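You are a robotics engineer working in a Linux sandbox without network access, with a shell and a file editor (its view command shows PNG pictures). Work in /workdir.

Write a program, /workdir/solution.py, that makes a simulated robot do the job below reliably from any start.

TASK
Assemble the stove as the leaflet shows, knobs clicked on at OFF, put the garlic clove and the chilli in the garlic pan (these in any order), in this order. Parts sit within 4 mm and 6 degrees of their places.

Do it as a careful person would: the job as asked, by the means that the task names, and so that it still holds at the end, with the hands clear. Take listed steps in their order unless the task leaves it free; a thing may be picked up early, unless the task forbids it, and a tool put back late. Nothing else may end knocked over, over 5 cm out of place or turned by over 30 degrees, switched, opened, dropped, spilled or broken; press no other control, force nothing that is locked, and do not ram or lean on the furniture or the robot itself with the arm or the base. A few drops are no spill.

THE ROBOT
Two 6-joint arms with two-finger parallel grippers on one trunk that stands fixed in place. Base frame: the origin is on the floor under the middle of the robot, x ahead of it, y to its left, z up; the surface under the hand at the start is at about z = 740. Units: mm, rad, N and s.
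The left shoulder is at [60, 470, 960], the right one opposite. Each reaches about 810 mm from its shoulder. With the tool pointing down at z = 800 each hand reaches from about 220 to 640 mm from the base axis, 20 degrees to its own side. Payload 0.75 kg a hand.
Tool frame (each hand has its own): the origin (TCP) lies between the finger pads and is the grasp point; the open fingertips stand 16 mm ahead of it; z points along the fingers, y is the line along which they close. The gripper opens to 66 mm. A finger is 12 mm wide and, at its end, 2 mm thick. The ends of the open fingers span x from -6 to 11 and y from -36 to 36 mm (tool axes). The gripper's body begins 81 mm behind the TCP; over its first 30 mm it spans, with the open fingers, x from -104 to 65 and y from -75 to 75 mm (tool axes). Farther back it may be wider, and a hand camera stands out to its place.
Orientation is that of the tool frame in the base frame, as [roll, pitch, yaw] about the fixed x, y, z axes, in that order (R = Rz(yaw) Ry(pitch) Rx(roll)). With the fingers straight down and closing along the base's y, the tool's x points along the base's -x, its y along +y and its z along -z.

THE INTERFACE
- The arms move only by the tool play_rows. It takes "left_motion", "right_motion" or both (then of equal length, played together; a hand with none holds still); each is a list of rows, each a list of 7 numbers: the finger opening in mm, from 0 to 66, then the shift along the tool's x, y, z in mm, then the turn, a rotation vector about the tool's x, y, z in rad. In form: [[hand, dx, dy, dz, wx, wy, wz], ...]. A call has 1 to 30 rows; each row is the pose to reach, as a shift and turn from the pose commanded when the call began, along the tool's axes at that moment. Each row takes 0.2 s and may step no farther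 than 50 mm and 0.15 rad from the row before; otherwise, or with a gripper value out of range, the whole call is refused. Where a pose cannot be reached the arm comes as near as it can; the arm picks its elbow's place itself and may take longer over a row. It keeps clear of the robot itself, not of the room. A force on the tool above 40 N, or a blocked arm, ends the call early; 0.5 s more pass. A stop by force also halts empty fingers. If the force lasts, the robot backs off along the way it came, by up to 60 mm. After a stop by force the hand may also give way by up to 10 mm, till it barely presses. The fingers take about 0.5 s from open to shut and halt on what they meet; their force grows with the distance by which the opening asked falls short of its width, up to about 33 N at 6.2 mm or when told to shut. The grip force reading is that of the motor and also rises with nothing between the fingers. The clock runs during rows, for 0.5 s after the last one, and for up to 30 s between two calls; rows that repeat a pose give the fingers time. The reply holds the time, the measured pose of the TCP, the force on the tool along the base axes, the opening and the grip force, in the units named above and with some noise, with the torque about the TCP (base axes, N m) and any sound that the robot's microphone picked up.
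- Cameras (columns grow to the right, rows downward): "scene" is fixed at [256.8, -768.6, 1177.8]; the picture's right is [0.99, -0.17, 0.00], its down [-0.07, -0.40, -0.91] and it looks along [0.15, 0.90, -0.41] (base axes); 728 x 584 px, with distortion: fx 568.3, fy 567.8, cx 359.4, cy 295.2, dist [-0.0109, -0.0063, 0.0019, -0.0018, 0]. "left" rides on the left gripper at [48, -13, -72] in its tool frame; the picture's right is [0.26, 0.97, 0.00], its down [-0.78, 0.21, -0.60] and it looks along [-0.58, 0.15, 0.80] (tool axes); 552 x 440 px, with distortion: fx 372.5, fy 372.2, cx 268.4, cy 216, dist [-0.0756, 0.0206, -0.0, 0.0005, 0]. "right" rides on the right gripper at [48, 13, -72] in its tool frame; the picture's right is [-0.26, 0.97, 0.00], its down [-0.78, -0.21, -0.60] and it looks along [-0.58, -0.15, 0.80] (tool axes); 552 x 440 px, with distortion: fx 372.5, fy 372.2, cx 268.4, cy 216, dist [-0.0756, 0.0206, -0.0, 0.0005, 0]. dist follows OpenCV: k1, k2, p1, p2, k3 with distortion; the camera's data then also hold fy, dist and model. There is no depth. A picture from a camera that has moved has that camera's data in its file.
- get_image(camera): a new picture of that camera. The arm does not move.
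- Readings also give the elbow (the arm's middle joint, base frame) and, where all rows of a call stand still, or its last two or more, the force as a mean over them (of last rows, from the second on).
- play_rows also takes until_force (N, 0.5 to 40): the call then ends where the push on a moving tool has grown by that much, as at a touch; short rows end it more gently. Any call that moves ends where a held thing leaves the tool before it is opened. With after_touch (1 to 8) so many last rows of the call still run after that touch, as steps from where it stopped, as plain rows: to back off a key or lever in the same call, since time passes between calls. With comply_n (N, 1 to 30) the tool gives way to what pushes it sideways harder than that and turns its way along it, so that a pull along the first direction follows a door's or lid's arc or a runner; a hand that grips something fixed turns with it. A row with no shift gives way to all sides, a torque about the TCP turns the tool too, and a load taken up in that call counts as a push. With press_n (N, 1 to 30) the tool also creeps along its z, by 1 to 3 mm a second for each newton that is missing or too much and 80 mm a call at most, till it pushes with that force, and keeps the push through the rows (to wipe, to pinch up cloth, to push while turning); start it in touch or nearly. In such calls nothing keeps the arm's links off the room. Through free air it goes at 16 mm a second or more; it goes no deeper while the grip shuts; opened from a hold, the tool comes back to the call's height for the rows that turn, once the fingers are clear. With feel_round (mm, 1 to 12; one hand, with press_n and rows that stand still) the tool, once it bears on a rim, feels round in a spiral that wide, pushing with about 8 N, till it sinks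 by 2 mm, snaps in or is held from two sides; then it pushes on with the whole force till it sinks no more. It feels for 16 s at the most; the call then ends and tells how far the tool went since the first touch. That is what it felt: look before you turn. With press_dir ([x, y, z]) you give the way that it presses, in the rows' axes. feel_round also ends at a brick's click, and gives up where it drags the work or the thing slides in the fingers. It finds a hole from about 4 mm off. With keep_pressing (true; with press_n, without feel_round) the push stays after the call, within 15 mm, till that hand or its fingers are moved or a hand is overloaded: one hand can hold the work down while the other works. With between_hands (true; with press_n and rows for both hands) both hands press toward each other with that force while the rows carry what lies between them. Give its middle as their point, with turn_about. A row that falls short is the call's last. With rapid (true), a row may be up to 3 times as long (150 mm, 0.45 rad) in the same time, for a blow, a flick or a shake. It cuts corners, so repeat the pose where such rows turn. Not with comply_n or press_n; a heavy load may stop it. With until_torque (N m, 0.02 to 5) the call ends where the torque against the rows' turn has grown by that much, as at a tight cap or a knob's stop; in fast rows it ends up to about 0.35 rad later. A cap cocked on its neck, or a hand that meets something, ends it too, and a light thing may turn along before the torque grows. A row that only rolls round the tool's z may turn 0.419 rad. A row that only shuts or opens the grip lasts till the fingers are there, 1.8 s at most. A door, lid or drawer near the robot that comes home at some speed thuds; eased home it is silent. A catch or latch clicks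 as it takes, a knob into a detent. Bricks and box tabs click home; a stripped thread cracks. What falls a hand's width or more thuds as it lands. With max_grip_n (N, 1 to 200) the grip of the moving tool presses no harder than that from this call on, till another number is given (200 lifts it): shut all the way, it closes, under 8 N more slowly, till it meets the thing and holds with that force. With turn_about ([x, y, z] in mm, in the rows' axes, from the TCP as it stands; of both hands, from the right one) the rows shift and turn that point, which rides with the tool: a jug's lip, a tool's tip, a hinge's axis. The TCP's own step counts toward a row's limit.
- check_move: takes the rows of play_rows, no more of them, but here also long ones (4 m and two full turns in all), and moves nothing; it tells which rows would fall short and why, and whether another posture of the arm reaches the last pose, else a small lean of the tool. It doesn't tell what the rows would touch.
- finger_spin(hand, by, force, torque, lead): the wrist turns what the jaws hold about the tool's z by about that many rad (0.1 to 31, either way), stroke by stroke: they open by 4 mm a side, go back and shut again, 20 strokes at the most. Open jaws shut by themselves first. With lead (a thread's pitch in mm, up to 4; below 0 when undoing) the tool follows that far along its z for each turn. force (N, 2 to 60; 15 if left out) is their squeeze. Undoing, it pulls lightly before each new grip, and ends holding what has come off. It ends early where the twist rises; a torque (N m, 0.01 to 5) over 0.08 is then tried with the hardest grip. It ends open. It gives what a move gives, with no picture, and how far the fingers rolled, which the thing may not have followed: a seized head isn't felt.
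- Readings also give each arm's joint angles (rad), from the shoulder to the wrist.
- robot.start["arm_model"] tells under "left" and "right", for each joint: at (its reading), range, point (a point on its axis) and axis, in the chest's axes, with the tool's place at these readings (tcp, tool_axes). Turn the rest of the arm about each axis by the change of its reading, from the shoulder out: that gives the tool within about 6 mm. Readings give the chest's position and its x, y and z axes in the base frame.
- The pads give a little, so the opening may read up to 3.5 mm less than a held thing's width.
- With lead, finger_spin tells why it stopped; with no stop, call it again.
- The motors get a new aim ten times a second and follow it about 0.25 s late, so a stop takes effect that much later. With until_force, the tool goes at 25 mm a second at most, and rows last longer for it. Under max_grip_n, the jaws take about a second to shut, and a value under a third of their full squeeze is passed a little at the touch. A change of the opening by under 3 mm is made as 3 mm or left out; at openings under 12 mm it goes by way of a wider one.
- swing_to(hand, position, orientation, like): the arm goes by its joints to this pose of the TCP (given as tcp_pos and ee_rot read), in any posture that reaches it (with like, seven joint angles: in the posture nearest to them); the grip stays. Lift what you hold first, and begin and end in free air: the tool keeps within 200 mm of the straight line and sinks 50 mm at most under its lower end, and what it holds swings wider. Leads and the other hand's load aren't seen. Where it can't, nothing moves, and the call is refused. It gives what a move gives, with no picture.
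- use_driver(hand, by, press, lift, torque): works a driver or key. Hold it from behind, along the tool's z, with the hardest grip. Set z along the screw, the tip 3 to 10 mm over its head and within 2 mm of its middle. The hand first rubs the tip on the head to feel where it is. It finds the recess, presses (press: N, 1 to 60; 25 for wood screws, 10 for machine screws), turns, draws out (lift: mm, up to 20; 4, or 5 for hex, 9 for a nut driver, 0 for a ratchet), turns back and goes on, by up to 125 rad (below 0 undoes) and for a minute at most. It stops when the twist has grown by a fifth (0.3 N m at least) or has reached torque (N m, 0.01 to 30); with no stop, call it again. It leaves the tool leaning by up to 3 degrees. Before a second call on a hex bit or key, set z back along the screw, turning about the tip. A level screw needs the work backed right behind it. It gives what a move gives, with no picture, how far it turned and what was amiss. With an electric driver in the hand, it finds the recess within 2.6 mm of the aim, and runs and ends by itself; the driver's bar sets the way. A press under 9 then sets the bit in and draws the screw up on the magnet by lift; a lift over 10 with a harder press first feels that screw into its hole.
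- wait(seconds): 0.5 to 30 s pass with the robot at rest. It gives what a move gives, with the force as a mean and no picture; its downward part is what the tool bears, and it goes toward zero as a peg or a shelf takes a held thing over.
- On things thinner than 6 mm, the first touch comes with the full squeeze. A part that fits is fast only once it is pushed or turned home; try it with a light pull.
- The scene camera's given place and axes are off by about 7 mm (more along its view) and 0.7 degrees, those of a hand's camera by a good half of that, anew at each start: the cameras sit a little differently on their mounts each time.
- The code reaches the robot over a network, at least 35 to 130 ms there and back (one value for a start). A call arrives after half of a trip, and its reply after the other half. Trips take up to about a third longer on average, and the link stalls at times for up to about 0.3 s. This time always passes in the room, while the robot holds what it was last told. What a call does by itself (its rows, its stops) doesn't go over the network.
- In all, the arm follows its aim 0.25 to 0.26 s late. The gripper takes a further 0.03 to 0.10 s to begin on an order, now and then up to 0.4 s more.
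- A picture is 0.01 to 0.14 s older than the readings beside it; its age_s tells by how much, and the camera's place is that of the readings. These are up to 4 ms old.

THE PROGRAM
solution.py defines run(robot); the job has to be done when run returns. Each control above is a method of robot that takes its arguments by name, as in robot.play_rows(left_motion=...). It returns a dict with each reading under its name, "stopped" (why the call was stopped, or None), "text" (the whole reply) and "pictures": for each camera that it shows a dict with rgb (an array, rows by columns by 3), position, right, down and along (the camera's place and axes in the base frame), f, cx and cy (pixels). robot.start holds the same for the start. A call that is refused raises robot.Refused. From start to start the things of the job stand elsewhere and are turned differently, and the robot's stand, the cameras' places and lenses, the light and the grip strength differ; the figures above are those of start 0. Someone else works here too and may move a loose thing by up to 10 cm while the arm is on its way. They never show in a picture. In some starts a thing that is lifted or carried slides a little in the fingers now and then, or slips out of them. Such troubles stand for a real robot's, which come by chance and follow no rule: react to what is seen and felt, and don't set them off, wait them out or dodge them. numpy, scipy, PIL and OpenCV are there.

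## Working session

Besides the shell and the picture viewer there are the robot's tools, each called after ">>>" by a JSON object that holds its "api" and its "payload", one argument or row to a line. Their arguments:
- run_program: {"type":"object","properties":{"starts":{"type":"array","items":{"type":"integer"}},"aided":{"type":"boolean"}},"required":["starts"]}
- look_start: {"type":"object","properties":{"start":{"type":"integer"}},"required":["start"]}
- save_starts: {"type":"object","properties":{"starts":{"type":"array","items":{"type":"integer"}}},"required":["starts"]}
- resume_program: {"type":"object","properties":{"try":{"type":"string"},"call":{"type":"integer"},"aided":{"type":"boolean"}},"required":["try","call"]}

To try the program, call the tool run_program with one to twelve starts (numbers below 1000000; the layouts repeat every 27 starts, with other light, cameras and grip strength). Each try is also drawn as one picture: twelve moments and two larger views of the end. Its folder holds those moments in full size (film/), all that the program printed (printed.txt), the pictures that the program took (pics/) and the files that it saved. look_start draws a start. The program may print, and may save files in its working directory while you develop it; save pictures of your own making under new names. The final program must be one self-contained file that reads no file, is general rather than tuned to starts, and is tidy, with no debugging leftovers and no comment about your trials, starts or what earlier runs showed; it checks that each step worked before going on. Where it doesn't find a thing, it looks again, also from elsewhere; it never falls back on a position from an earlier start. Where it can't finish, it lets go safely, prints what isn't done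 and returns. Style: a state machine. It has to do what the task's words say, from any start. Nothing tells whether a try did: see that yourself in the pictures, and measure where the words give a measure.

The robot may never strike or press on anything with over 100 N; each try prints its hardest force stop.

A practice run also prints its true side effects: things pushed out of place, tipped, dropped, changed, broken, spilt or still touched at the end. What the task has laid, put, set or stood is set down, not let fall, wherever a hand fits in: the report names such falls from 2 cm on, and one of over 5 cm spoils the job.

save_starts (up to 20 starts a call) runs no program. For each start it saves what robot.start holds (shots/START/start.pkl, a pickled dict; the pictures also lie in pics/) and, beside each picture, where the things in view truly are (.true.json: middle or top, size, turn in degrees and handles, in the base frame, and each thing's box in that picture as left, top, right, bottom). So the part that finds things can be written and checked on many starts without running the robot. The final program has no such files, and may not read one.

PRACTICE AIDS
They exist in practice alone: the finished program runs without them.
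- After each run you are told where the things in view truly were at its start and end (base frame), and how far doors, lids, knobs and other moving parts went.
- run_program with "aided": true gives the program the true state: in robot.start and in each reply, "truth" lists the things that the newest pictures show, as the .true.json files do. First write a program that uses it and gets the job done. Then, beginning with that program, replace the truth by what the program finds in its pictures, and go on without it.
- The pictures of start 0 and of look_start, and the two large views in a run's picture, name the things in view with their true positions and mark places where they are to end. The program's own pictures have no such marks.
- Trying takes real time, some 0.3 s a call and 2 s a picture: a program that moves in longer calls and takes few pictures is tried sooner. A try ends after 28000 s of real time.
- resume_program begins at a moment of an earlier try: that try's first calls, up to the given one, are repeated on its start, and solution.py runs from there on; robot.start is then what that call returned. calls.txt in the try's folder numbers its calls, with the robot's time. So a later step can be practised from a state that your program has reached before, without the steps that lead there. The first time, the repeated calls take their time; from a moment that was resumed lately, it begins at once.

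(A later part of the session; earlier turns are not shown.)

```bash
cd /workdir && cat src/a_geometry.py src/b_vision.py
```

```text
"""Assembles the two-burner table stove as its leaflet shows and puts garlic and chilli in the pan.

Units are mm and rad; poses are 4 x 4 matrices in the base frame unless named otherwise.
"""
import itertools

import cv2
import numpy as np
from scipy.optimize import least_squares
from scipy.spatial.transform import Rotation


# ---------------------------------------------------------------- geometry

def shift(x=0.0, y=0.0, z=0.0):
    pose = np.eye(4)
    pose[:3, 3] = x, y, z
    return pose


def turn(x=0.0, y=0.0, z=0.0):
    pose = np.eye(4)
    pose[:3, :3] = cv2.Rodrigues(np.array([x, y, z], float))[0]
    return pose


def from_vector(vector):
    """Pose from three shifts and a rotation vector."""
    pose = turn(*vector[3:])
    pose[:3, 3] = vector[:3]
    return pose


def to_vector(pose):
    return np.r_[pose[:3, 3], Rotation.from_matrix(pose[:3, :3]).as_rotvec()]


def inverse(pose):
    back = np.eye(4)
    back[:3, :3] = pose[:3, :3].T
    back[:3, 3] = -pose[:3, :3].T @ pose[:3, 3]
    return back


def apply(pose, points):
    return np.asarray(points, float) @ pose[:3, :3].T + pose[:3, 3]


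def moved(pose, offset):
    """The pose shifted along the base axes."""
    return shift(*offset) @ pose


def blend(start, end, part):
    step = to_vector(inverse(start) @ end)
    return start @ from_vector(step * part)


def heading(pose):
    return np.arctan2(pose[1, 0], pose[0, 0])


def lean(pose):
    """Angle between a thing's own z axis and the vertical."""
    return np.arccos(np.clip(pose[2, 2], -1, 1))


def upright(x, y, z, yaw=0.0):
    return shift(x, y, z) @ turn(z=yaw)


def wrap(angle, period=2 * np.pi):
    return (angle + period / 2) % period - period / 2


def unit(vectors):
    return vectors / (np.linalg.norm(vectors, axis=-1, keepdims=True) + 1e-9)


DOWN = np.diag([-1.0, 1.0, -1.0, 1.0])


# ---------------------------------------------------------------- arm kinematics

UPPER_ARM = np.array([60.0, 0.0, 300.0])
FOREARM = 300.0
HAND = 199.8
FLANGE = turn(y=np.pi / 2)
JOINT_LOW = np.array([-2.9, -1.7, 0.40, -2.9, -1.7, -2.95])
JOINT_HIGH = np.array([2.9, 1.15, 2.95, 2.9, 2.08, 2.95])


def shoulder(mirror):
    return np.array([60.0, -470.0 * mirror, 960.0])


def forward(mirror, joints):
    """Tool pose at these joint angles; mirror is 1 for the right arm and -1 for the left."""
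    return (shift(*shoulder(mirror)) @ turn(z=mirror * joints[0]) @ turn(y=joints[1]) @ shift(*UPPER_ARM)
            @ turn(y=joints[2] - np.pi / 2) @ shift(FOREARM) @ turn(x=mirror * joints[3])
            @ turn(y=joints[4]) @ turn(x=mirror * joints[5]) @ shift(HAND) @ FLANGE)


def backward(mirror, pose):
    """Joint angles for a tool pose with the elbow up; the arm is stretched if the pose is too far."""
    wrist = pose[:3, 3] - HAND * pose[:3, 2] - shoulder(mirror)
    bearing = np.arctan2(wrist[1], wrist[0])
    upper = np.linalg.norm(UPPER_ARM)
    crank = np.arctan2(UPPER_ARM[0], UPPER_ARM[2])
    bend = np.arccos(np.clip((wrist @ wrist - upper ** 2 - FOREARM ** 2) / (2 * upper * FOREARM), -1, 1))
    rise = (np.arctan2(wrist[2], np.hypot(wrist[0], wrist[1]))
            + np.arctan2(FOREARM * np.sin(bend), upper + FOREARM * np.cos(bend)))
    rest = (turn(z=bearing) @ turn(y=bend - rise)).T[:3, :3] @ pose[:3, :3] @ FLANGE[:3, :3].T
    return np.array([mirror * bearing, np.pi / 2 - rise - crank, bend + crank,
                     mirror * np.arctan2(rest[1, 0], -rest[2, 0]), np.arccos(np.clip(rest[0, 0], -1, 1)),
                     mirror * np.arctan2(rest[0, 1], rest[0, 2])])


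def within_limits(joints):
    return bool(np.all(joints > JOINT_LOW) and np.all(joints < JOINT_HIGH) and joints[4] > 0.2)


# ---------------------------------------------------------------- edge models and their fit to pictures

ANY, LIGHT, DARK, LINE = 0, 1, -1, 2


class Edges:
    """Points on a thing's edges, in its own frame.

    Each has a direction, a kind (the side to its left as seen from above is LIGHT, DARK or ANY, or the
    edge is a thin dark LINE) and the normal of a face that has to be turned to the camera for it to show.
    """

    def __init__(self, points, directions, kinds, faces):
        self.points, self.directions = np.asarray(points, float), np.asarray(directions, float)
        self.kinds = np.broadcast_to(kinds, len(self.points)).copy()
        self.faces = np.broadcast_to(np.asarray(faces, float), self.points.shape).copy()

    def __add__(self, other):
        return Edges(*(np.concatenate([mine, theirs]) for mine, theirs in zip(self.arrays(), other.arrays())))

    def __getitem__(self, chosen):
        return Edges(*(array[chosen] for array in self.arrays()))

    def arrays(self):
        return self.points, self.directions, self.kinds, self.faces

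    def at(self, pose):
        axes = pose[:3, :3].T
        return Edges(apply(pose, self.points), self.directions @ axes, self.kinds, self.faces @ axes)


def joined(pieces):
    pieces = list(pieces)
    return sum(pieces[1:], pieces[0])


def path(corners, z=None, kind=ANY, step=4.0, face=(0, 0, 1), closed=False):
    corners = np.array(corners, float)
    if z is not None:
        corners = np.c_[corners, np.full(len(corners), z)]
    if closed:
        corners = np.r_[corners, corners[:1]]
    pieces = []
    for start, end in zip(corners, corners[1:]):
        count = max(1, round(np.linalg.norm(end - start) / step))
        parts = (np.arange(count)[:, None] + 0.5) / count
        pieces.append(Edges(start + (end - start) * parts, np.tile(unit(end - start), (count, 1)), kind, face))
    return joined(pieces)


def ring(radius, z, kind=ANY, outward=0.0, up=1.0, count=48):
    """A level circle, inside to the left; outward and up give the face that it belongs to."""
    angles = np.arange(count) * 2 * np.pi / count
    radial = np.c_[np.cos(angles), np.sin(angles), np.zeros(count)]
    return Edges(radial * radius + [0, 0, z], np.cross([0, 0, 1], radial), kind, radial * outward + [0, 0, up])


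class Match:
    """A fitted pose with its information matrix, the share of the model in view and the share of that found."""

    def __init__(self, pose, information, seen, found):
        self.pose, self.information, self.seen, self.found = pose, information, seen, found


class View:
    """One picture and the pose of the camera that took it."""

    def __init__(self, picture, pose):
        self.pose = pose
        self.rgb = cv2.GaussianBlur(picture["rgb"].astype(np.float32), (0, 0), 0.8)
        self.tones = np.log(self.rgb + 25)
        self.lens = np.array([[picture["f"], 0, picture["cx"]], [0, picture["fy"], picture["cy"]], [0, 0, 1]])
        self.distortion = np.array(picture["dist"], float)
        self.clear = np.zeros(self.rgb.shape[:2], np.float32)
        self.clear[2:-2, 2:-2] = 1

    def project(self, points):
        local = apply(inverse(self.pose), points)
        depth = np.maximum(local[..., 2], 1.0)
        x, y = local[..., 0] / depth, local[..., 1] / depth
        k1, k2, p1, p2 = self.distortion[:4]
        square = np.minimum(x * x + y * y, 1.6)
        gain = 1 + k1 * square + k2 * square * square
        bent = np.stack([x * gain + 2 * p1 * x * y + p2 * (square + 2 * x * x),
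                         y * gain + p1 * (square + 2 * y * y) + 2 * p2 * x * y], -1)
        pixels = np.clip(bent * np.diag(self.lens)[:2] + self.lens[:2, 2], -9999, 9999)
        return np.where(local[..., 2:] > 1, pixels, -9999)

    @staticmethod
    def sample(image, pixels):
        grid = pixels.astype(np.float32).reshape(len(pixels), -1, 2)
        values = cv2.remap(image, grid, None, cv2.INTER_LINEAR, borderMode=cv2.BORDER_REPLICATE)
        return values.reshape(pixels.shape[:-1] + image.shape[2:])

    def shows(self, points):
        return self.sample(self.clear, self.project(points)) > 0.99

    def colours(self, points):
        """Colours at those of the points that are in view."""
        return self.sample(self.rgb, self.project(points))[self.shows(points)]

    def hide(self, points, margin=4):
        """Leaves out the part of the picture behind the hull of these points."""
        points = points[apply(inverse(self.pose), points)[:, 2] > 5]
        if len(points) >= 3:
            hull = cv2.convexHull(self.project(points).round().astype(np.int32))
            cv2.fillConvexPoly(self.clear, hull, 0)
            cv2.polylines(self.clear, [hull], True, 0, 2 * margin)

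    def trace(self, edges, reach):
        """Seeks each edge point across its direction: pixels, normals, which are in view, which are found."""
        pixels = self.project(edges.points)
        along = unit(self.project(edges.points + 0.5 * edges.directions) - pixels)
        normals = np.c_[along[:, 1], -along[:, 0]]
        steps = np.arange(-reach - 2.5, reach + 2.6, 0.5)
        line = pixels[:, None] + normals[:, None] * steps[:, None]
        profile = sum(self.sample(self.tones, line + aside * along[:, None]) for aside in (-1.2, 0, 1.2)) / 3
        slope = profile[:, 5:-3] - profile[:, 3:-5]
        hollow = (profile[:, 8:] + profile[:, :-8] - 2 * profile[:, 4:-4]).mean(2) / 2
        kinds = edges.kinds[:, None]
        strength = np.select([kinds == ANY, kinds == LINE], [np.sqrt((slope ** 2).mean(2)), hollow],
                             slope.mean(2) * kinds)
        steps, clear = steps[4:-4], self.sample(self.clear, line[:, 4:-4]) > 0.99
        peaks = np.zeros(strength.shape, bool)
        peaks[:, 1:-1] = (strength[:, 1:-1] >= strength[:, 2:]) & (strength[:, 1:-1] > strength[:, :-2])
        merit = np.where(peaks & clear & (strength > 0.025),
                         np.sqrt(np.abs(strength)) * np.exp(-0.5 * (steps / reach) ** 2), 0)
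        rows, best = np.arange(len(pixels)), np.clip(merit.argmax(1), 1, len(steps) - 2)
        before, top, after = (strength[rows, best + k] for k in (-1, 0, 1))
        offsets = steps[best] + np.clip(0.25 * (before - after) / np.minimum(before - 2 * top + after, -1e-9), -0.5, 0.5)
        facing = (unit(self.pose[:3, 3] - edges.points) * unit(edges.faces)).sum(1) > 0.1
        seen = facing & clear[:, len(steps) // 2]
        return pixels + normals * offsets[:, None], normals, seen, seen & (merit[rows, best] > 0)

    def fit(self, edges, pose, spread, reaches=(8, 5, 3, 2)):
        """Refines a thing's pose; spread is how far it may be off, as three shifts and three turns of its own."""
        prior = np.diag(1 / np.square(spread, dtype=float))
        change = np.zeros(6)
        for reach in reaches:
            pixels, normals, seen, found = self.trace(edges.at(pose @ from_vector(change)), reach)

            def misses(vector):
                return ((self.project(apply(pose @ from_vector(vector), edges.points)) - pixels) * normals).sum(1)

            for scale in (reach, reach / 2, reach / 3, reach / 3):
                miss = misses(change)
                slopes = np.stack([(misses(change + 1e-4 * axis) - miss) / 1e-4 for axis in np.eye(6)], 1)
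                weights = found / (1 + (miss / scale) ** 2) ** 2 / (0.4 + reach / 4) ** 2
                information = slopes.T @ (slopes * weights[:, None])
                change = change - np.linalg.solve(information + prior, slopes.T @ (weights * miss) + prior @ change)
        close = found & (np.abs(misses(change)) < 1.2)
        return Match(pose @ from_vector(change), information, seen.mean(), close.sum() / max(seen.sum(), 1))

    def plan(self, centre, z, radius, cell):
        """Pixels of a level square as seen from above; rows run along x and columns along y."""
        steps = np.arange(-round(radius / cell), round(radius / cell) + 1) * cell
        return self.project(np.stack(np.broadcast_arrays(centre[0] + steps[:, None], centre[1] + steps, z), -1))

    def edge_fields(self, centre, z, radius, cell):
        """For such a square: where it is in view, its edges by doubled angle, and its light-to-dark steps."""
        pixels = self.plan(centre, z, radius, cell)
        clear = cv2.erode((self.sample(self.clear, pixels) > 0.99).astype(np.float32), np.ones((3, 3)))
        tones = cv2.GaussianBlur(self.sample(self.tones, pixels), (0, 0), 0.7)
        dx, dy = np.gradient(tones, axis=(0, 1))
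        gain = clear / ((dx * dx + dy * dy).mean(2) + 0.03 ** 2)
        fields = [(dx * dx - dy * dy).mean(2) * gain, (2 * dx * dy).mean(2) * gain]
        fields += [slope.mean(2) * np.sqrt(gain) for slope in (dx, dy)]
        return [clear] + [cv2.GaussianBlur(field, (0, 0), 0.7) for field in fields]

    def search(self, edges, centre, radius, yaws, cell, count=6):
        """The likeliest upright poses, within radius of centre, of a thing standing at the height of centre."""
        edges = edges[(edges.faces[:, 2] > 0.99) & (edges.kinds != LINE)]
        border = int(np.linalg.norm(edges.points[:, :2], axis=1).max() / cell) + 2
        half = max(1, round(radius / cell))
        size = 2 * half + 1
        levels = np.round(edges.points[:, 2] / 2) * 2
        fields = {level: self.edge_fields(centre, centre[2] + level, (half + border) * cell, cell)
                  for level in set(levels)}
        scores = np.zeros((len(yaws), size, size), np.float32)
        for score, yaw in zip(scores, yaws):
            turned = edges.at(turn(z=yaw))
            seen = np.zeros_like(score)
            corners = np.round(turned.points[:, :2] / cell).astype(int) + border
            for (row, column), (ny, nx, _), kind, level in zip(corners, (turned.directions * [1, -1, 0]).tolist(),
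                                                                edges.kinds.tolist(), levels):
                clear, cosine, sine, dx, dy = (field[row:row + size, column:column + size] for field in fields[level])
                if kind == ANY:
                    score += (nx * nx - ny * ny) * cosine + 2 * nx * ny * sine
                else:
                    score += kind * nx * dx + kind * ny * dy
                seen += clear
            score /= np.maximum(seen, 0.7 * len(corners))
        poses = []
        apart = max(2, border // 4)
        for _ in range(count):
            k, row, column = np.unravel_index(scores.argmax(), scores.shape)
            if scores[k, row, column] < 0.15:
                break
            poses.append(upright(centre[0] + (row - half) * cell, centre[1] + (column - half) * cell, centre[2], yaws[k]))
            alike = np.abs(wrap(np.array(yaws) - yaws[k])) < 0.5
            scores[alike, max(0, row - apart):row + apart + 1, max(0, column - apart):column + apart + 1] = 0
        return poses
```

```bash
cd /workdir && for f in tools/core.py tools/fingers.py tools/lg.py tools/jm.py tools/base.py body1.py body2.py tools/mont.py; do echo "=== $f"; cat $f; done
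```

```text
=== tools/core.py
import glob,pickle,sys
for _f in sorted(glob.glob('/workdir/src/[a-y]_*.py')): exec(compile(open(_f).read(),_f,'exec'))
np.set_printoptions(precision=2, suppress=True, linewidth=200)
sys.path.insert(0,'/workdir/tools')
from mont import mont
def given(pic):
    T=shift(*pic['position']); T[:3,:3]=Rotation.from_matrix(np.array([pic['right'],pic['down'],pic['along']]).T).as_matrix(); return T
def camT(c):
    T=shift(*c.p); T[:3,:3]=c.R; return T
def overlay(v,edges,T,size=None,pad=10,reach=2,flip=True):
    E=edges.at(T); px,n,seen,found=v.trace(E,reach); uv=v.project(E.points); good=found&(np.linalg.norm(px-uv,axis=1)<1.2)
    im=v.rgb[...,::-1].astype(np.uint8).copy(); im[v.clear<0.5]=im[v.clear<0.5]//2+np.uint8([50,0,0]); lo=np.zeros(2); k=1
    if size and seen.any():
        lo=uv[seen].min(0)-pad; k=size/(uv[seen].max(0)+pad-lo).max()
        im=cv2.warpAffine(im,np.array([[k,0,-lo[0]*k],[0,k,-lo[1]*k]]),(size,size),flags=cv2.INTER_CUBIC)
    for p,g in zip((uv[seen]-lo)*k,good[seen]): cv2.circle(im,tuple(p.round().astype(int).tolist()),1,(0,255,0) if g else (255,0,255),-1)
    return np.ascontiguousarray(im[::-1,::-1]) if flip else im
=== tools/fingers.py
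from core import *
MN={'left':np.array([48.5,-12.65,-72.95,-0.5439,-0.4186,1.2643]),'right':np.array([48.4,12.65,-72.25,-0.4483,-0.5823,1.7593])}
V=[]
for st in range(27):
    o=pickle.load(open(f'/workdir/shots/{st}/start.pkl','rb'))
    for s in MN: V.append((s,View(o['pictures'][s],from_vector(MN[s]))))
def tri(a,b):
    v=V[0][1]; f=lambda p: np.r_[v.project(np.array([p[0],-p[1],p[2]]))-a,v.project(p)-b]
    s=least_squares(f,[0,33,10.]); print(s.x,s.fun); return s.x
A=tri((144,115),(394,174)); B=tri((144,143),(378,203))
def model(m,g=66):
    A,B,C,D=m.reshape(4,3); out=[]
    for s in (1,-1):
        k=np.array([1,s,1]); e=joined([path([C*k,A*k],step=np.linalg.norm(C-A)/14,kind=s,face=(0,-s,-1)),path([A*k,B*k],step=np.linalg.norm(B-A)/8,kind=s,face=(0,-s,-1)),path([B*k,D*k],step=np.linalg.norm(B-D)/20,kind=s,face=(0,-s,-1))]); out.append(e)
    return joined(out)
m=np.r_[A,B,A+[9,12,-28],B+[-15,0,-45]]; X=np.zeros((len(V),6)); sp=[3,3,3,.007,.007,.007]
for it in range(5):
    E=model(m); obs=[]
    if it==0:
        v=V[0][1]; 
        if v.trace(E,10)[3].mean()<v.trace(Edges(E.points,E.directions,-E.kinds,E.faces),10)[3].mean(): print('flip sign')
    for i,(s,v) in enumerate(V):
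        r=v.fit(E,np.eye(4),sp,(30,20,12,6,4) if it<2 else (25,15,8,4,2)); X[i]=to_vector(r.pose); obs.append((r,)+v.trace(E.at(r.pose),10 if it<2 else 3))
    def f(y):
        P=model(y).points
        return np.r_[np.concatenate([((v.project(apply(r.pose,P))-px)*n).sum(1)[fo] for (s,v),(r,px,n,se,fo) in zip(V,obs)]),(y-m)/0.5]
    s=least_squares(f,m,loss='cauchy',f_scale=1 if it<2 else 0.4); m=s.x
    mu=np.median(X,0); print(m.reshape(4,3).round(1).tolist(),np.median(np.abs(s.fun)).round(2),'found',np.percentile([o[0].found for o in obs],[5,50]),'mean',np.median(X[::2],0)[:3],np.median(X[1::2],0)[:3],'sd',X.std(0)*[1,1,1,1e3,1e3,1e3])
    m=(m.reshape(4,3)+[mu[0],0,mu[2]]).ravel()
print(X[:2],X[2:4],X[36:38],X[46:48],sep='\n')
cv2.imwrite('/workdir/view/a.png',mont([overlay(V[i][1],E,obs[i][0].pose,flip=False) for i in (0,1,46)],3))
=== tools/lg.py
import pickle,sys,glob,cv2,numpy as np
sys.path.insert(0,'/workdir/tools')
from mont import mont
def rdir(run):
    r=str(run).split('_')
    return glob.glob(f'/workdir/runs/{int(r[0]):03d}_start'+(r[1] if len(r)>1 else '*'))[0]
def load(run):
    d=rdir(run)
    return [e for e in pickle.load(open(d+'/log.pkl','rb')) if e['kind']=='pic']
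def bgr(e): return np.ascontiguousarray(e['pic']['rgb'][:,:,::-1])
def show(P,idx,cols=3,scale=1,out='/workdir/view/a.png'):
    ims=[]
    for k in idx:
        i=bgr(P[k]).copy(); cv2.putText(i,f"{k} {P[k]['tag']}",(4,16),0,0.6,(255,255,0),2); ims.append(i)
    cv2.imwrite(out,mont(ims,cols,scale))
if __name__=='__main__':
    P=load(sys.argv[1]); print(len(P))
    idx=eval('list('+sys.argv[2]+')') if len(sys.argv)>2 else range(len(P))
    show(P,[i for i in idx if i<len(P)],int(sys.argv[3]) if len(sys.argv)>3 else 3,float(sys.argv[4]) if len(sys.argv)>4 else 1, sys.argv[5] if len(sys.argv)>5 else '/workdir/view/a.png')
=== tools/jm.py
import sys; sys.path.insert(0,'/workdir/tools')
from lg import *; from fit import *
ZT=808.
def smodel():
    out=[(*poly([[140,240,0],[-140,240,0],[-140,-240,0],[140,-240,0]],-30),1)]
    a=np.arange(16)*np.pi/8
    for s in (1,-1): out.append((*poly(np.c_[35+67.3*np.cos(a),s*130+67.3*np.sin(a),a*0],-3),-1))
    return np.vstack([o[0] for o in out]),np.vstack([o[1] for o in out]),np.concatenate([np.full(len(o[0]),o[2]) for o in out])
SM=smodel()
def prep(P,side):
    P=[e for e in P if e['side']==side]
    A=[]
    for e in P:
        p=np.array(e['o'][side+'_tcp_pos']); R=rpy(e['o'][side+'_ee_rot']); c=Cam(e['pic']); e['c']=c
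        A.append(np.r_[R.T@(c.p-p),Rot.from_matrix(R.T@c.R).as_rotvec()])
    m=np.mean(A,0); mt,mR=m[:3],Rot.from_rotvec(m[3:]).as_matrix()
    for e in P:
        R=e['c'].R@mR.T; e['q']=ik(side,e['c'].p-R@mt,R); e['mt']=mt; e['mR']=mR
        e['dq']=e['q']-ik(side,e['p'],e['R'])
        e['I']=lum(e['pic'])
    return P
def frames(side,q):
    s=SG[side]; S=np.array([60,-470.*s,960])
    R0=Rz(s*q[0]); R1=R0@Ry(q[1]); e=S+R1@[60,0,300]; R2=R1@Ry(q[2]-np.pi/2); w=e+R2@[300,0,0]
    R3=R2@Rx(s*q[3]); R4=R3@Ry(q[4]); R5=R4@Rx(s*q[5])
    ax=[np.array([0,0,s*1.]),R0[:,1],R0[:,1],s*R2[:,0],R3[:,1],s*R4[:,0]]
    return [S,S,e,w,w,w],ax,w+R5@[199.8,0,0],R5@FL
def torque(side,q):
    pts,ax,p,R=frames(side,q)
    ms=[(0.8,(pts[1]+pts[2])/2+0.2*(pts[2]-pts[1]),1),(0.75,(pts[2]+pts[3])/2,2),(0.9,pts[3]+R[:,2]*80,5)]
    return np.array([sum(m*9.81e-3*np.cross(c-pts[j],[0,0,-1])@ax[j] for m,c,l in ms if l>=j) for j in range(6)])
def camof(e,z):
    q=e['q']+z[:6]+z[12:18]*e['tau']
    p,R=fk(e['side'],q)
    return Cam(e['pic'],p+R@(e['mt']+z[6:9]),R@Rot.from_rotvec(z[9:12]).as_matrix()@e['mR'])
def world(w):
    R=Rz(w[3]); return SM[0]@R.T+w[:3],SM[1]@R.T
def calib(P,side,w0,comp=True,verbose=True):
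    mask=fingermask(side,66)
    for e in P: e['tau']=torque(side,e['q'])
    sig=np.r_[[0.03]*6,[3]*3,[0.007]*3,np.array([1e-6,0.01,0.02,0.03,0.03,1e-6])*(1 if comp else 1e-5),0.5,0.5,2,0.008]
    z0=np.r_[np.zeros(18),w0]; z=z0.copy()
    for rng in (25,20,12,8,5,4):
        M,T=world(z[18:]); obs=[search(e['I'],mask,camof(e,z),M,T,SM[2],rng,0.08) for e in P]
        def f(y):
            z=z0+y*sig; M,T=world(z[18:])
            return np.r_[np.concatenate([((camof(e,z).proj(M[ok])-uv[ok])*n[ok]).sum(1) for e,(uv,n,ok) in zip(P,obs)])/3,y*0.3]
        s=least_squares(f,(z-z0)/sig,loss='cauchy',f_scale=max(0.4,rng/12),max_nfev=10); z=z0+s.x*sig
    print(side,'med px',(3*np.median(np.abs(s.fun))).round(2),'dq',(z[:6]*1000).round(0),'mt',z[6:9].round(1),'mr',(z[9:12]*1000).round(0),'c',(z[12:18]*1000).round(1),'w',(z[18:]-w0).round(3))
    M,T=world(z[18:]); res=[]
    for k,e in enumerate(P):
        c=camof(e,z); x=np.zeros(6)
        for rng in (8,5,3):
            uv,n,ok=search(e['I'],mask,c.moved(x),M,T,SM[2],rng,0.08)
            f=lambda x: np.r_[((c.moved(x).proj(M[ok])-uv[ok])*n[ok]).sum(1),x[:3]/8,x[3:]/0.04]
            s=least_squares(f,x,loss='cauchy',f_scale=0.7,x_scale=[1,1,1,.01,.01,.01]); x=s.x
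        c2=c.moved(x); R=c2.R@(Rot.from_rotvec(z[9:12]).as_matrix()@e['mR']).T; p=c2.p-R@(e['mt']+z[6:9]); qt=ik(side,p,R)
        p1,_=fk(side,e['q']+z[:6]+z[12:18]*e['tau'])
        e['qt']=qt; e['ct']=c2; e['n']=ok.sum()
        if verbose and qt is not None: print(k,ok.sum(),np.median(np.abs(s.fun)).round(2),'tcp',(p-p1).round(1),'resq',(1000*(qt-e['q']-z[:6]-z[12:18]*e['tau'])).round(0),'lag',(1000*e['dq']).round(0))
    return z
if __name__=='__main__':
    P=load(4); P=prep([P[0]]+P[5:28],'left')
    w0=np.array([429,287,ZT,np.radians(1)])
    calib(P,'left',w0,False,False)
    calib(P,'left',w0)
=== tools/base.py
import numpy as np
from scipy.spatial.transform import Rotation as Rot
np.set_printoptions(precision=3, suppress=True, linewidth=200)
def rpy(e): return Rot.from_euler('xyz', e).as_matrix()
def Rz(a): c,s=np.cos(a),np.sin(a); return np.array([[c,-s,0],[s,c,0],[0,0,1.]])
def Ry(a): c,s=np.cos(a),np.sin(a); return np.array([[c,0,s],[0,1,0],[-s,0,c]])
def Rx(a): c,s=np.cos(a),np.sin(a); return np.array([[1,0,0],[0,c,-s],[0,s,c]])
DOWN=np.diag([-1.,1,-1])
FL=np.array([[0,0,1],[0,1,0],[-1,0,0.]])
SG={'left':-1,'right':1}
def fk(side,q):
    s=SG[side]; S=np.array([60,-470.*s,960])
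    R=Rz(s*q[0])@Ry(q[1]); e=S+R@[60,0,300]
    R=R@Ry(q[2]-np.pi/2); w=e+R@[300,0,0]
    R=R@Rx(s*q[3])@Ry(q[4])@Rx(s*q[5])
    return w+R@[199.8,0,0], R@FL
def ik(side,p,R):
    s=SG[side]; S=np.array([60,-470.*s,960])
    w=p-199.8*R[:,2]-S; h=np.arctan2(w[1],w[0]); r=np.hypot(w[0],w[1]); d=np.hypot(r,w[2])
    a=np.hypot(60,300); b=300; c=(d*d-a*a-b*b)/(2*a*b)
    if c>0.995: return None
    e=np.arccos(c); off=np.arctan2(60,300)
    el=np.arctan2(w[2],r)+np.arctan2(b*np.sin(e),a+b*np.cos(e))
    q1=np.pi/2-el-off; q2=e+off
    M=(Rz(h)@Ry(q1+q2-np.pi/2)).T@R@FL.T
    q4=np.arccos(np.clip(M[0,0],-1,1)); q3=np.arctan2(M[1,0],-M[2,0]); q5=np.arctan2(M[0,1],M[0,2])
    return np.array([s*h,q1,q2,s*q3,q4,s*q5])
def q6(o,side): return np.array(o[side+'_joint angles'])[[0,1,3,4,5,6]]
import cv2, pickle
LOG=[]
def mount(side):
    s=SG[side]
    return np.array([48.3,12.6*s,-72.5]), np.array([[-0.2565*s,0.9665,0],[-0.7757,-0.2058*s,-0.5966],[-0.5767,-0.153*s,0.8025]]).T
def tool_for_cam(side,target,dist,head,pitch,pix=(268,150),spin=0):
    R=Rz(head)@Ry(-pitch)@DOWN@Rz(spin); t,C=mount(side)
    d=np.array([(pix[0]-268.4)/372.5,(pix[1]-216)/372.5,1]); d/=np.linalg.norm(d)
    return np.array(target)-R@(t+dist*C@d),R
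class Arm:
    def __init__(s, robot, side):
        s.r=robot; s.side=side; s.last=robot.start
        s.p=np.array(robot.start[side+'_tcp_pos'],float); s.R=rpy(robot.start[side+'_ee_rot']); s.g=66
    def play(s,poses,g=None,quiet=False,**kw):
        g=s.g if g is None else g
        rows=[[float(g)]+[float(x) for x in s.R.T@(p-s.p)]+[float(x) for x in Rot.from_matrix(s.R.T@R).as_rotvec()] for p,R in poses]
        o=s.r.play_rows(**{s.side+'_motion':rows},**kw)
        s.p,s.R=poses[-1]; s.g=g; s.last=o
        mp,mR=s.meas(); qc=ik(s.side,s.p,s.R)
        LOG.append(dict(kind='move',side=s.side,p=s.p,R=s.R,o={k:v for k,v in o.items() if k!='pictures'}))
        if not quiet: print(s.side,'t',o['clock'],'cmd',s.p.round(1),'err',(mp-s.p).round(1),'dq',None if qc is None else (1000*(q6(o,s.side)-qc)).round(0),'F',o[s.side+'_contact_force'],'w',o[s.side+'_gripper_width'],o[s.side+'_grasp_force'],o['stopped'])
        if o['stopped']: print(o['text']); s.p,s.R=mp,mR
        return o
    def go(s,p,R=None,g=None,step=35,hold=0,ast=0.12,**kw):
        R=s.R if R is None else R; p=np.array(p,float)
        w=Rot.from_matrix(s.R.T@R).as_rotvec()
        n=int(max(1,np.ceil(np.linalg.norm(p-s.p)/step),np.ceil(np.linalg.norm(w)/ast)))
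        poses=[(s.p+(p-s.p)*k/n, s.R@Rot.from_rotvec(w*k/n).as_matrix()) for k in list(range(1,n+1))+[n]*hold]
        for a,b in poses:
            q=ik(s.side,a,b)
            if q is None or abs(q[5])>3.0 or q[4]>2.17: print('UNREACH',p.round(0)); return None
        while poses:
            o=s.play(poses[:30],g,**kw); poses=poses[30:]
            if o['stopped']: break
        return o
    def meas(s):
        return np.array(s.last[s.side+'_tcp_pos']), rpy(s.last[s.side+'_ee_rot'])
    def pic(s,tag='',cam=None):
        o=s.r.get_image(camera=cam or s.side); pc=o['pictures'][cam or s.side]
        LOG.append(dict(kind='pic',side=s.side,cam=cam or s.side,tag=tag,pic=pc,p=s.p,R=s.R,o={k:v for k,v in s.last.items() if k!='pictures'},truth=o.get('truth')))
        return pc
def save(): pickle.dump(LOG,open('log.pkl','wb'))
def things(robot):
    t=robot.start['truth']
    return t['things'] if isinstance(t,dict) and 'things' in t else t
=== body1.py
OUT=open('out.txt','w')
def P_(*a): print(*a,file=OUT,flush=True)
class JArm(Arm):
    def sync(s,p,R):
        o=s.r.swing_to(hand=s.side,position=[float(x) for x in p],orientation=[float(x) for x in Rot.from_matrix(R).as_euler('xyz')])
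        s.p=np.array(p,float); s.R=R; s.last=o; P_('swing',o['clock'],o['text'][-200:].replace('\n','|'),(1000*(s.q()-ik(s.side,s.p,s.R))).round(0))
        s.up=-np.array([6,10,10,4,8,4])*1e-3; s.dn=-s.up
    def q(s): return ik(s.side,*s.meas())
    def jgo(s,p,R,g=None,step=35,tol=0.0012):
        p0,R0=s.meas(); w=Rot.from_matrix(R0.T@R).as_rotvec(); p=np.array(p,float)
        n=int(max(1,np.ceil(np.linalg.norm(p-p0)/step),np.ceil(np.linalg.norm(w)/0.1)))
        q0=s.q(); qp=q0; qc=ik(s.side,s.p,s.R); lag=q0-qc; d=np.zeros(6); poses=[]
        for k in range(1,n+1):
            q=ik(s.side,p0+(p-p0)*k/n,R0@Rot.from_rotvec(w*k/n).as_matrix())
            if q is None or abs(q[5])>3 or q[4]>2.17: P_('unreach',p); return None
            mv=np.abs(q-qp)>tol; d=np.where(mv,np.sign(q-qp),d); lag=np.where(mv,np.where(d>0,s.up,s.dn),lag); qp=np.where(mv,q,qp)
            qc=qp-lag; poses.append(fk(s.side,qc))
        while poses:
            o=s.play(poses[:30],g,quiet=True); poses=poses[30:]
        q1=s.q(); l=q1-qc
        s.up=np.where(d>0,l,s.up); s.dn=np.where(d<0,l,s.dn)
        mp,mR=s.meas()
        P_(s.side,n,'err',(mp-p).round(1),'eq',(1000*(q1-q)).round(0),'d',d.astype(int),'mv',(1000*(q1-q0)).round(0),'lag',(1000*l).round(0))
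        return o
def run(robot):
    try: run2(robot)
    finally: save()
=== body2.py
def run2(robot):
    L=JArm(robot,'left'); R=JArm(robot,'right')
    R.sync([330,-300,1000],DOWN); L.sync([360,200,1000],DOWN)
    c=np.array([429,287,810.])
    for y in (-130,130):
        for x,dist,head,pitch in ((0,330,-0.7,-0.1),(0,300,0.5,-0.3),(-60,230,0,-0.5),(0,260,0,0.2)):
            p,Rr=tool_for_cam('left',c+[x,y,0],dist,head,pitch,(268,170))
            if L.jgo(p,Rr): L.pic('stove')
    L.jgo([500,300,980],DOWN)
    for tgt,dist,head,pitch,pix in (([717,257,770],280,-0.3,0.2,(268,150)),([717,200,770],230,-0.3,0.5,(268,120)),([717,150,770],260,-0.5,0.5,(268,120)),([717,257,770],260,-1.2,0.3,(268,150)),([717,257,770],200,-0.3,0.2,(268,120))):
        p,Rr=tool_for_cam('left',tgt,dist,head,pitch,pix)
        if p[2]>850 and L.jgo(p,Rr): L.pic('pan')
    L.jgo([620,260,950],Ry(-0.5)@DOWN)
    for p,h,pt in (([730,200,880],-0.3,0.75),([740,190,860],-0.3,0.8),([750,200,850],-0.3,0.9),([750,180,850],-0.3,1.0),([750,220,850],-0.4,1.0),([755,200,840],-0.35,1.05),([740,290,850],-0.2,0.9)):
        if L.jgo(p,Rz(h)@Ry(-pt)@DOWN): L.pic('leaflet')
    L.jgo([620,260,950],Ry(-0.5)@DOWN); L.jgo([420,600,950],DOWN)
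    for tgt,dist,head,pitch in (([397,679,770],200,0.3,-0.5),([397,679,770],200,0.9,-0.2),([420,679,770],180,0.3,0.35),([605,669,770],200,0.0,0.5),([605,669,770],170,0.6,0.4),([520,669,770],150,0.3,0.1)):
        p,Rr=tool_for_cam('left',tgt,dist,head,pitch,(268,140))
        if p[2]>805 and L.jgo(p,Rr): L.pic('support')
    L.jgo([400,500,980],DOWN); L.jgo([330,260,1000],DOWN)
    L.jgo([330,260,930],Rz(-1.57)@Ry(-0.9)@DOWN); L.jgo([330,200,930],Rz(-1.57)@Ry(-0.9)@DOWN)
    R.jgo([330,-60,880],DOWN)
    for h,g in ((0,66),(0,10),(0.8,10),(1.57,10),(1.57,66),(2.4,66),(3.0,66),(-1.57,66)):
        if R.jgo([330,-60,880],Rz(h)@DOWN,g=g):
            R.jgo([330,-60,880],Rz(h)@DOWN); L.pic('gripper %s %s'%(h,g)); LOG[-1]['other']=R.last['right_tcp_pos'],R.last['right_ee_rot']
    R.jgo([330,-60,880],DOWN)
=== tools/mont.py
import sys, cv2, numpy as np
def mont(ims, cols, scale=1.0):
    ims=[cv2.resize(i,None,fx=scale,fy=scale,interpolation=cv2.INTER_AREA if scale<1 else cv2.INTER_CUBIC) for i in ims]
    h=max(i.shape[0] for i in ims); w=max(i.shape[1] for i in ims)
    rows=(len(ims)+cols-1)//cols
    out=np.zeros((rows*h,cols*w,3),np.uint8)
    for k,i in enumerate(ims):
        out[k//cols*h:k//cols*h+i.shape[0],k%cols*w:k%cols*w+i.shape[1]]=i
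    return out
if __name__=='__main__':
    out,cols,scale=sys.argv[1],int(sys.argv[2]),float(sys.argv[3])
    ims=[]
    for f in sys.argv[4:]:
        i=cv2.imread(f); cv2.putText(i,f[-28:],(4,14),0,0.5,(255,255,0),1); ims.append(i)
    cv2.imwrite(out,mont(ims,cols,scale))
```

View /workdir/start0/pics/000_scene.png

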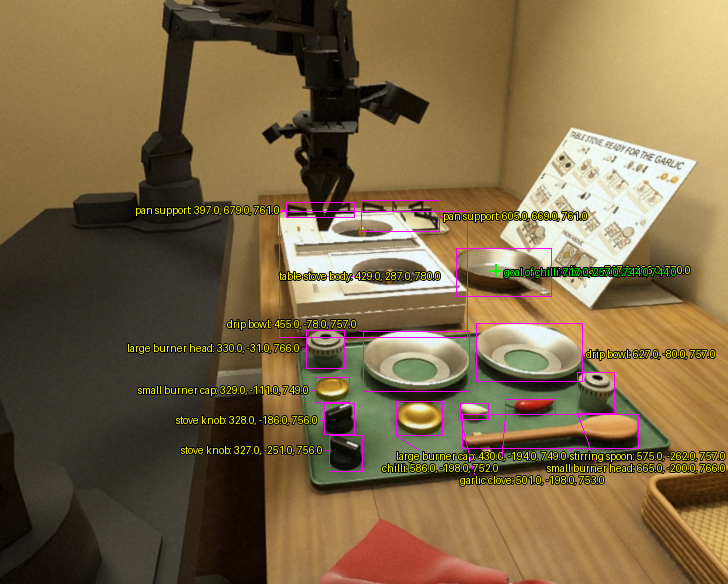

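View /workdir/view/a.png

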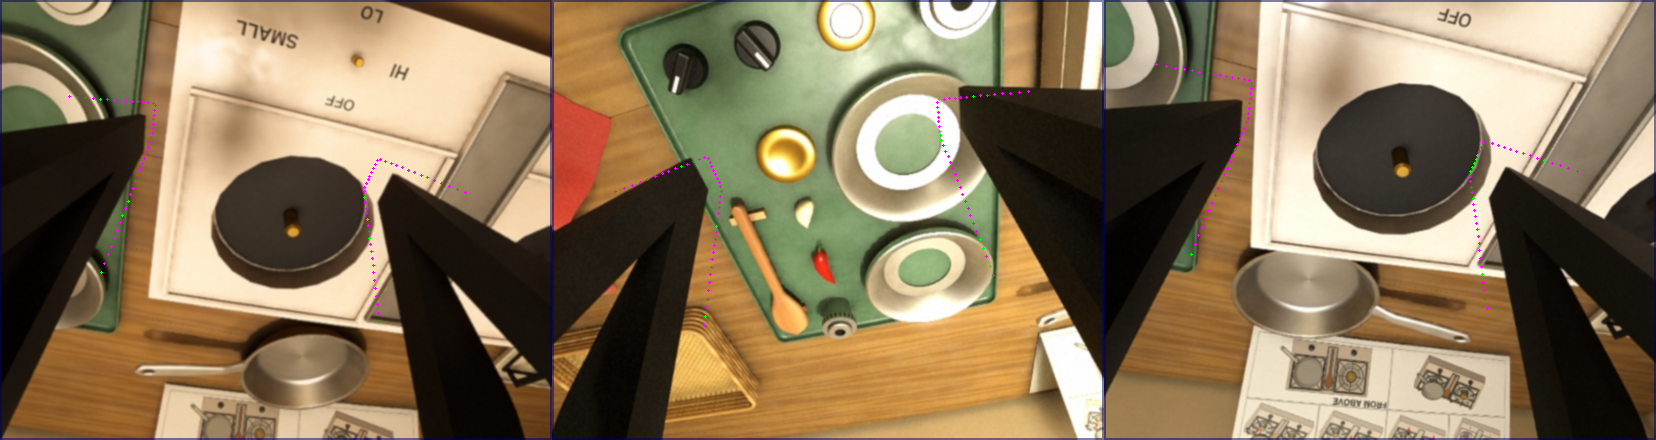

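```bash
cd /workdir && python3 tools/lg.py 6 "[13,15,17,18]" 2 1.4 view/b.png; cat tools/leaf2.py | head -50; cat shots/0/*.true.json shots/0/pics/*scene*.true.json 2>/dev/null | head -c 3500
```

```text
32
from jm import *
C=pickle.load(open('/workdir/view/s6.pkl','rb'))
def und(e):
    c=e['c']; K=np.array([[c.f,0,c.cx],[0,c.fy,c.cy],[0,0,1]]); return cv2.undistort(bgr(e),K,c.d)
res=0.5
def topx(P): P=np.array(P,float); return np.c_[(260-P[:,1])/res,(160-P[:,0])/res]
src=(np.array([(184,32),(179,456),(347,127),(773,205),(713,427)])-1)/3+[130,0]
H=cv2.findHomography(topx([(-140,-240),(140,-240),(-104,-130),(-104,130),(35,130)]),src)[0]
size=(1220,680)
ref=cv2.warpPerspective(und(C[17]),H,size,flags=cv2.WARP_INVERSE_MAP|cv2.INTER_CUBIC)
sift=cv2.SIFT_create(); k0,d0=sift.detectAndCompute(cv2.resize(und(C[17]),None,fx=2,fy=2),None)
ims=[]
for k in (12,13,14,15,16):
    u=und(C[k]); k1,d1=sift.detectAndCompute(cv2.resize(u,None,fx=2,fy=2),None)
    m=[a for a,b in cv2.BFMatcher().knnMatch(d0,d1,2) if a.distance<0.7*b.distance]
    G=cv2.findHomography((np.array([k0[a.queryIdx].pt for a in m])-.5)/2,(np.array([k1[a.trainIdx].pt for a in m])-.5)/2,cv2.RANSAC,0.7)[0]
    ims.append(cv2.warpPerspective(u,G@H,size,flags=cv2.WARP_INVERSE_MAP|cv2.INTER_CUBIC))
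med=np.median(np.array(ims+[ref]),0).astype(np.uint8)
g=cv2.GaussianBlur(med.mean(2),(0,0),1.5)
def line(a,b):
    a,b=topx([a,b]); t=(b-a)/np.linalg.norm(b-a); n=np.array([-t[1],t[0]]); pts=[]
    for s in np.linspace(0.03,0.97,60):
        p=a+(b-a)*s; o=np.arange(-14,14,0.25); v=map_coordinates(g,[p[1]+o*n[1],p[0]+o*n[0]],order=1); c=v[:-16]+v[16:]-2*v[8:-8]; pts.append(p+n*o[8:-8][c.argmax()])
    vx,vy,x,y=cv2.fitLine(np.float32(pts),cv2.DIST_L1,0,0.01,0.01).ravel(); return np.cross([x,y,1],[x+vx,y+vy,1])
cs=[(140,240),(140,-240),(-140,-240),(-140,240)]; L=[line(cs[i-1],cs[i]) for i in range(4)]
got=np.array([np.cross(L[i],L[(i+1)%4]) for i in range(4)]); got=got[:,:2]/got[:,2:]
print(got-topx(cs))
out=cv2.warpPerspective(med,cv2.getPerspectiveTransform(np.float32(got),np.float32(topx(cs))),size,flags=cv2.INTER_CUBIC)
hsv=cv2.cvtColor(out,cv2.COLOR_BGR2HSV); m=(hsv[...,1]>140)&(hsv[...,0]<16); m[:,:440]=0; m[:,600:]=0; m[:40]=0; m[600:]=0
r,c=np.nonzero(m); print('spoon x',160-r.max()*res,160-r.min()*res,'y',260-c.mean()*res, np.polyfit(160-r*res,260-c*res,1))
out=cv2.resize(out,None,fx=1.4,fy=1.4,interpolation=cv2.INTER_CUBIC); k=1.4
def px(p): return tuple((topx([p])[0]*k).round().astype(int))
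for y in (130,-130): cv2.drawMarker(out,px((35,y)),(255,0,255),cv2.MARKER_CROSS,14); cv2.drawMarker(out,px((-104,y)),(255,0,255),cv2.MARKER_CROSS,14)
for a in np.arange(0,6.28,0.1): cv2.circle(out,px((35+87*np.cos(a),-130+87*np.sin(a))),1,(255,0,255),-1)
for d in (-125,-130,-135):
    for r in range(90,216,25): cv2.circle(out,px((35+r*np.cos(np.radians(d)),-130+r*np.sin(np.radians(d)))),2,(255,0,0) if d==-130 else (0,160,0),-1)
cv2.imwrite('/workdir/view/a.png',grid(out,-180,160,-350,260,res/k,20))
{"time_s": 0.0, "things": [{"name": "table stove body", "centre": [429.0, 287.0, 780.0], "size": [480.0, 280.0, 81.0], "yaw": -89.0, "tilt": 0, "foot_top_z": [740.0, 821.0], "box": [279, 211, 467, 337]}, {"name": "drip bowl", "centre": [627.0, -80.0, 757.0], "size": [152.0, 152.0, 27.0], "yaw": -91.0, "tilt": 0, "foot_top_z": [744.0, 771.0], "box": [476, 323, 582, 381]}, {"name": "large burner head", "centre": [330.0, -31.0, 766.0], "size": [56.0, 56.0, 44.0], "yaw": -91.0, "tilt": 0, "foot_top_z": [744.0, 787.0], "box": [306, 330, 344, 368]}, {"name": "large burner cap", "centre": [430.0, -194.0, 749.0], "size": [58.0, 58.0, 11.0], "yaw": -91.0, "tilt": 0, "foot_top_z": [744.0, 755.0], "box": [396, 401, 442, 435]}, {"name": "pan support", "centre": [605.0, 669.0, 761.0], "size": [182.0, 182.0, 34.0], "yaw": -93.0, "tilt": 0, "foot_top_z": [744.0, 778.0], "box": [361, 200, 439, 231]}, {"name": "drip bowl", "centre": [455.0, -78.0, 757.0], "size": [152.0, 152.0, 27.0], "yaw": -91.0, "tilt": 0, "foot_top_z": [744.0, 771.0], "box": [363, 331, 469, 391]}, {"name": "small burner head", "centre": [665.0, -200.0, 766.0], "size": [44.0, 44.0, 44.0], "yaw": -91.0, "tilt": 0, "foot_top_z": [744.0, 787.0], "box": [577, 372, 614, 413]}, {"name": "small burner cap", "centre": [329.0, -111.0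, 749.0], "size": [46.0, 46.0, 11.0], "yaw": -91.0, "tilt": 0, "foot_top_z": [744.0, 755.0], "box": [315, 377, 349, 402]}, {"name": "pan support", "centre": [397.0, 679.0, 761.0], "size": [182.0, 182.0, 34.0], "yaw": -93.0, "tilt": 0, "foot_top_z": [744.0, 778.0], "box": [286, 202, 354, 217]}, {"name": "stirring spoon", "centre": [575.0, -262.0, 757.0], "size": [44.0, 219.0, 11.0], "yaw": -91.0, "tilt": 0, "foot_top_z": [752.0, 763.0], "box": [462, 414, 638, 448]}, {"name": "garlic pan", "centre": [717.0, 193.0, 770.0], "size": [302.0, 174.0, 60.0], "yaw": -91.0, "tilt": 0, "foot_top_z": [740.0, 800.0], "handles": [[716.0, 107.0, 786.0]], "box": [456, 248, 551, 296]}, {"name": "stove knob", "centre": [328.0, -186.0, 756.0], "size": [38.0, 38.0, 25.0], "yaw": -66.0, "tilt": 0, "foot_top_z": [744.0, 769.0], "box": [324, 403, 354, 434]}, {"name": "stove knob", "centre": [327.0, -251.0, 756.0], "size": [38.0, 38.0, 25.0], "yaw": -131.0, "tilt": 0, "foot_top_z": [744.0, 769.0], "box": [329, 435, 362, 471]}, {"name": "garlic clove", "centre": [501.0, -198.0, 753.0], "size": [35.0, 20.0, 18.0], "yaw": -21.0, "tilt": 0, "foot_top_z": [744.0, 762.0], "box": [460, 403, 488, 419]}, {"name": "pan", "top": [717.0, 257.0, 744.0], "size": [96.0, 96.0], "yaw": -91.0}, {"name": "chilli", "centre": [586.0, -198.0, 752.0], "size": [58.0, 20.0, 17.0], "yaw": 4.0, "tilt": 0, "foot_top_z": [744.0, 761.0], "box": [505, 399, 555, 414]}]}
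```

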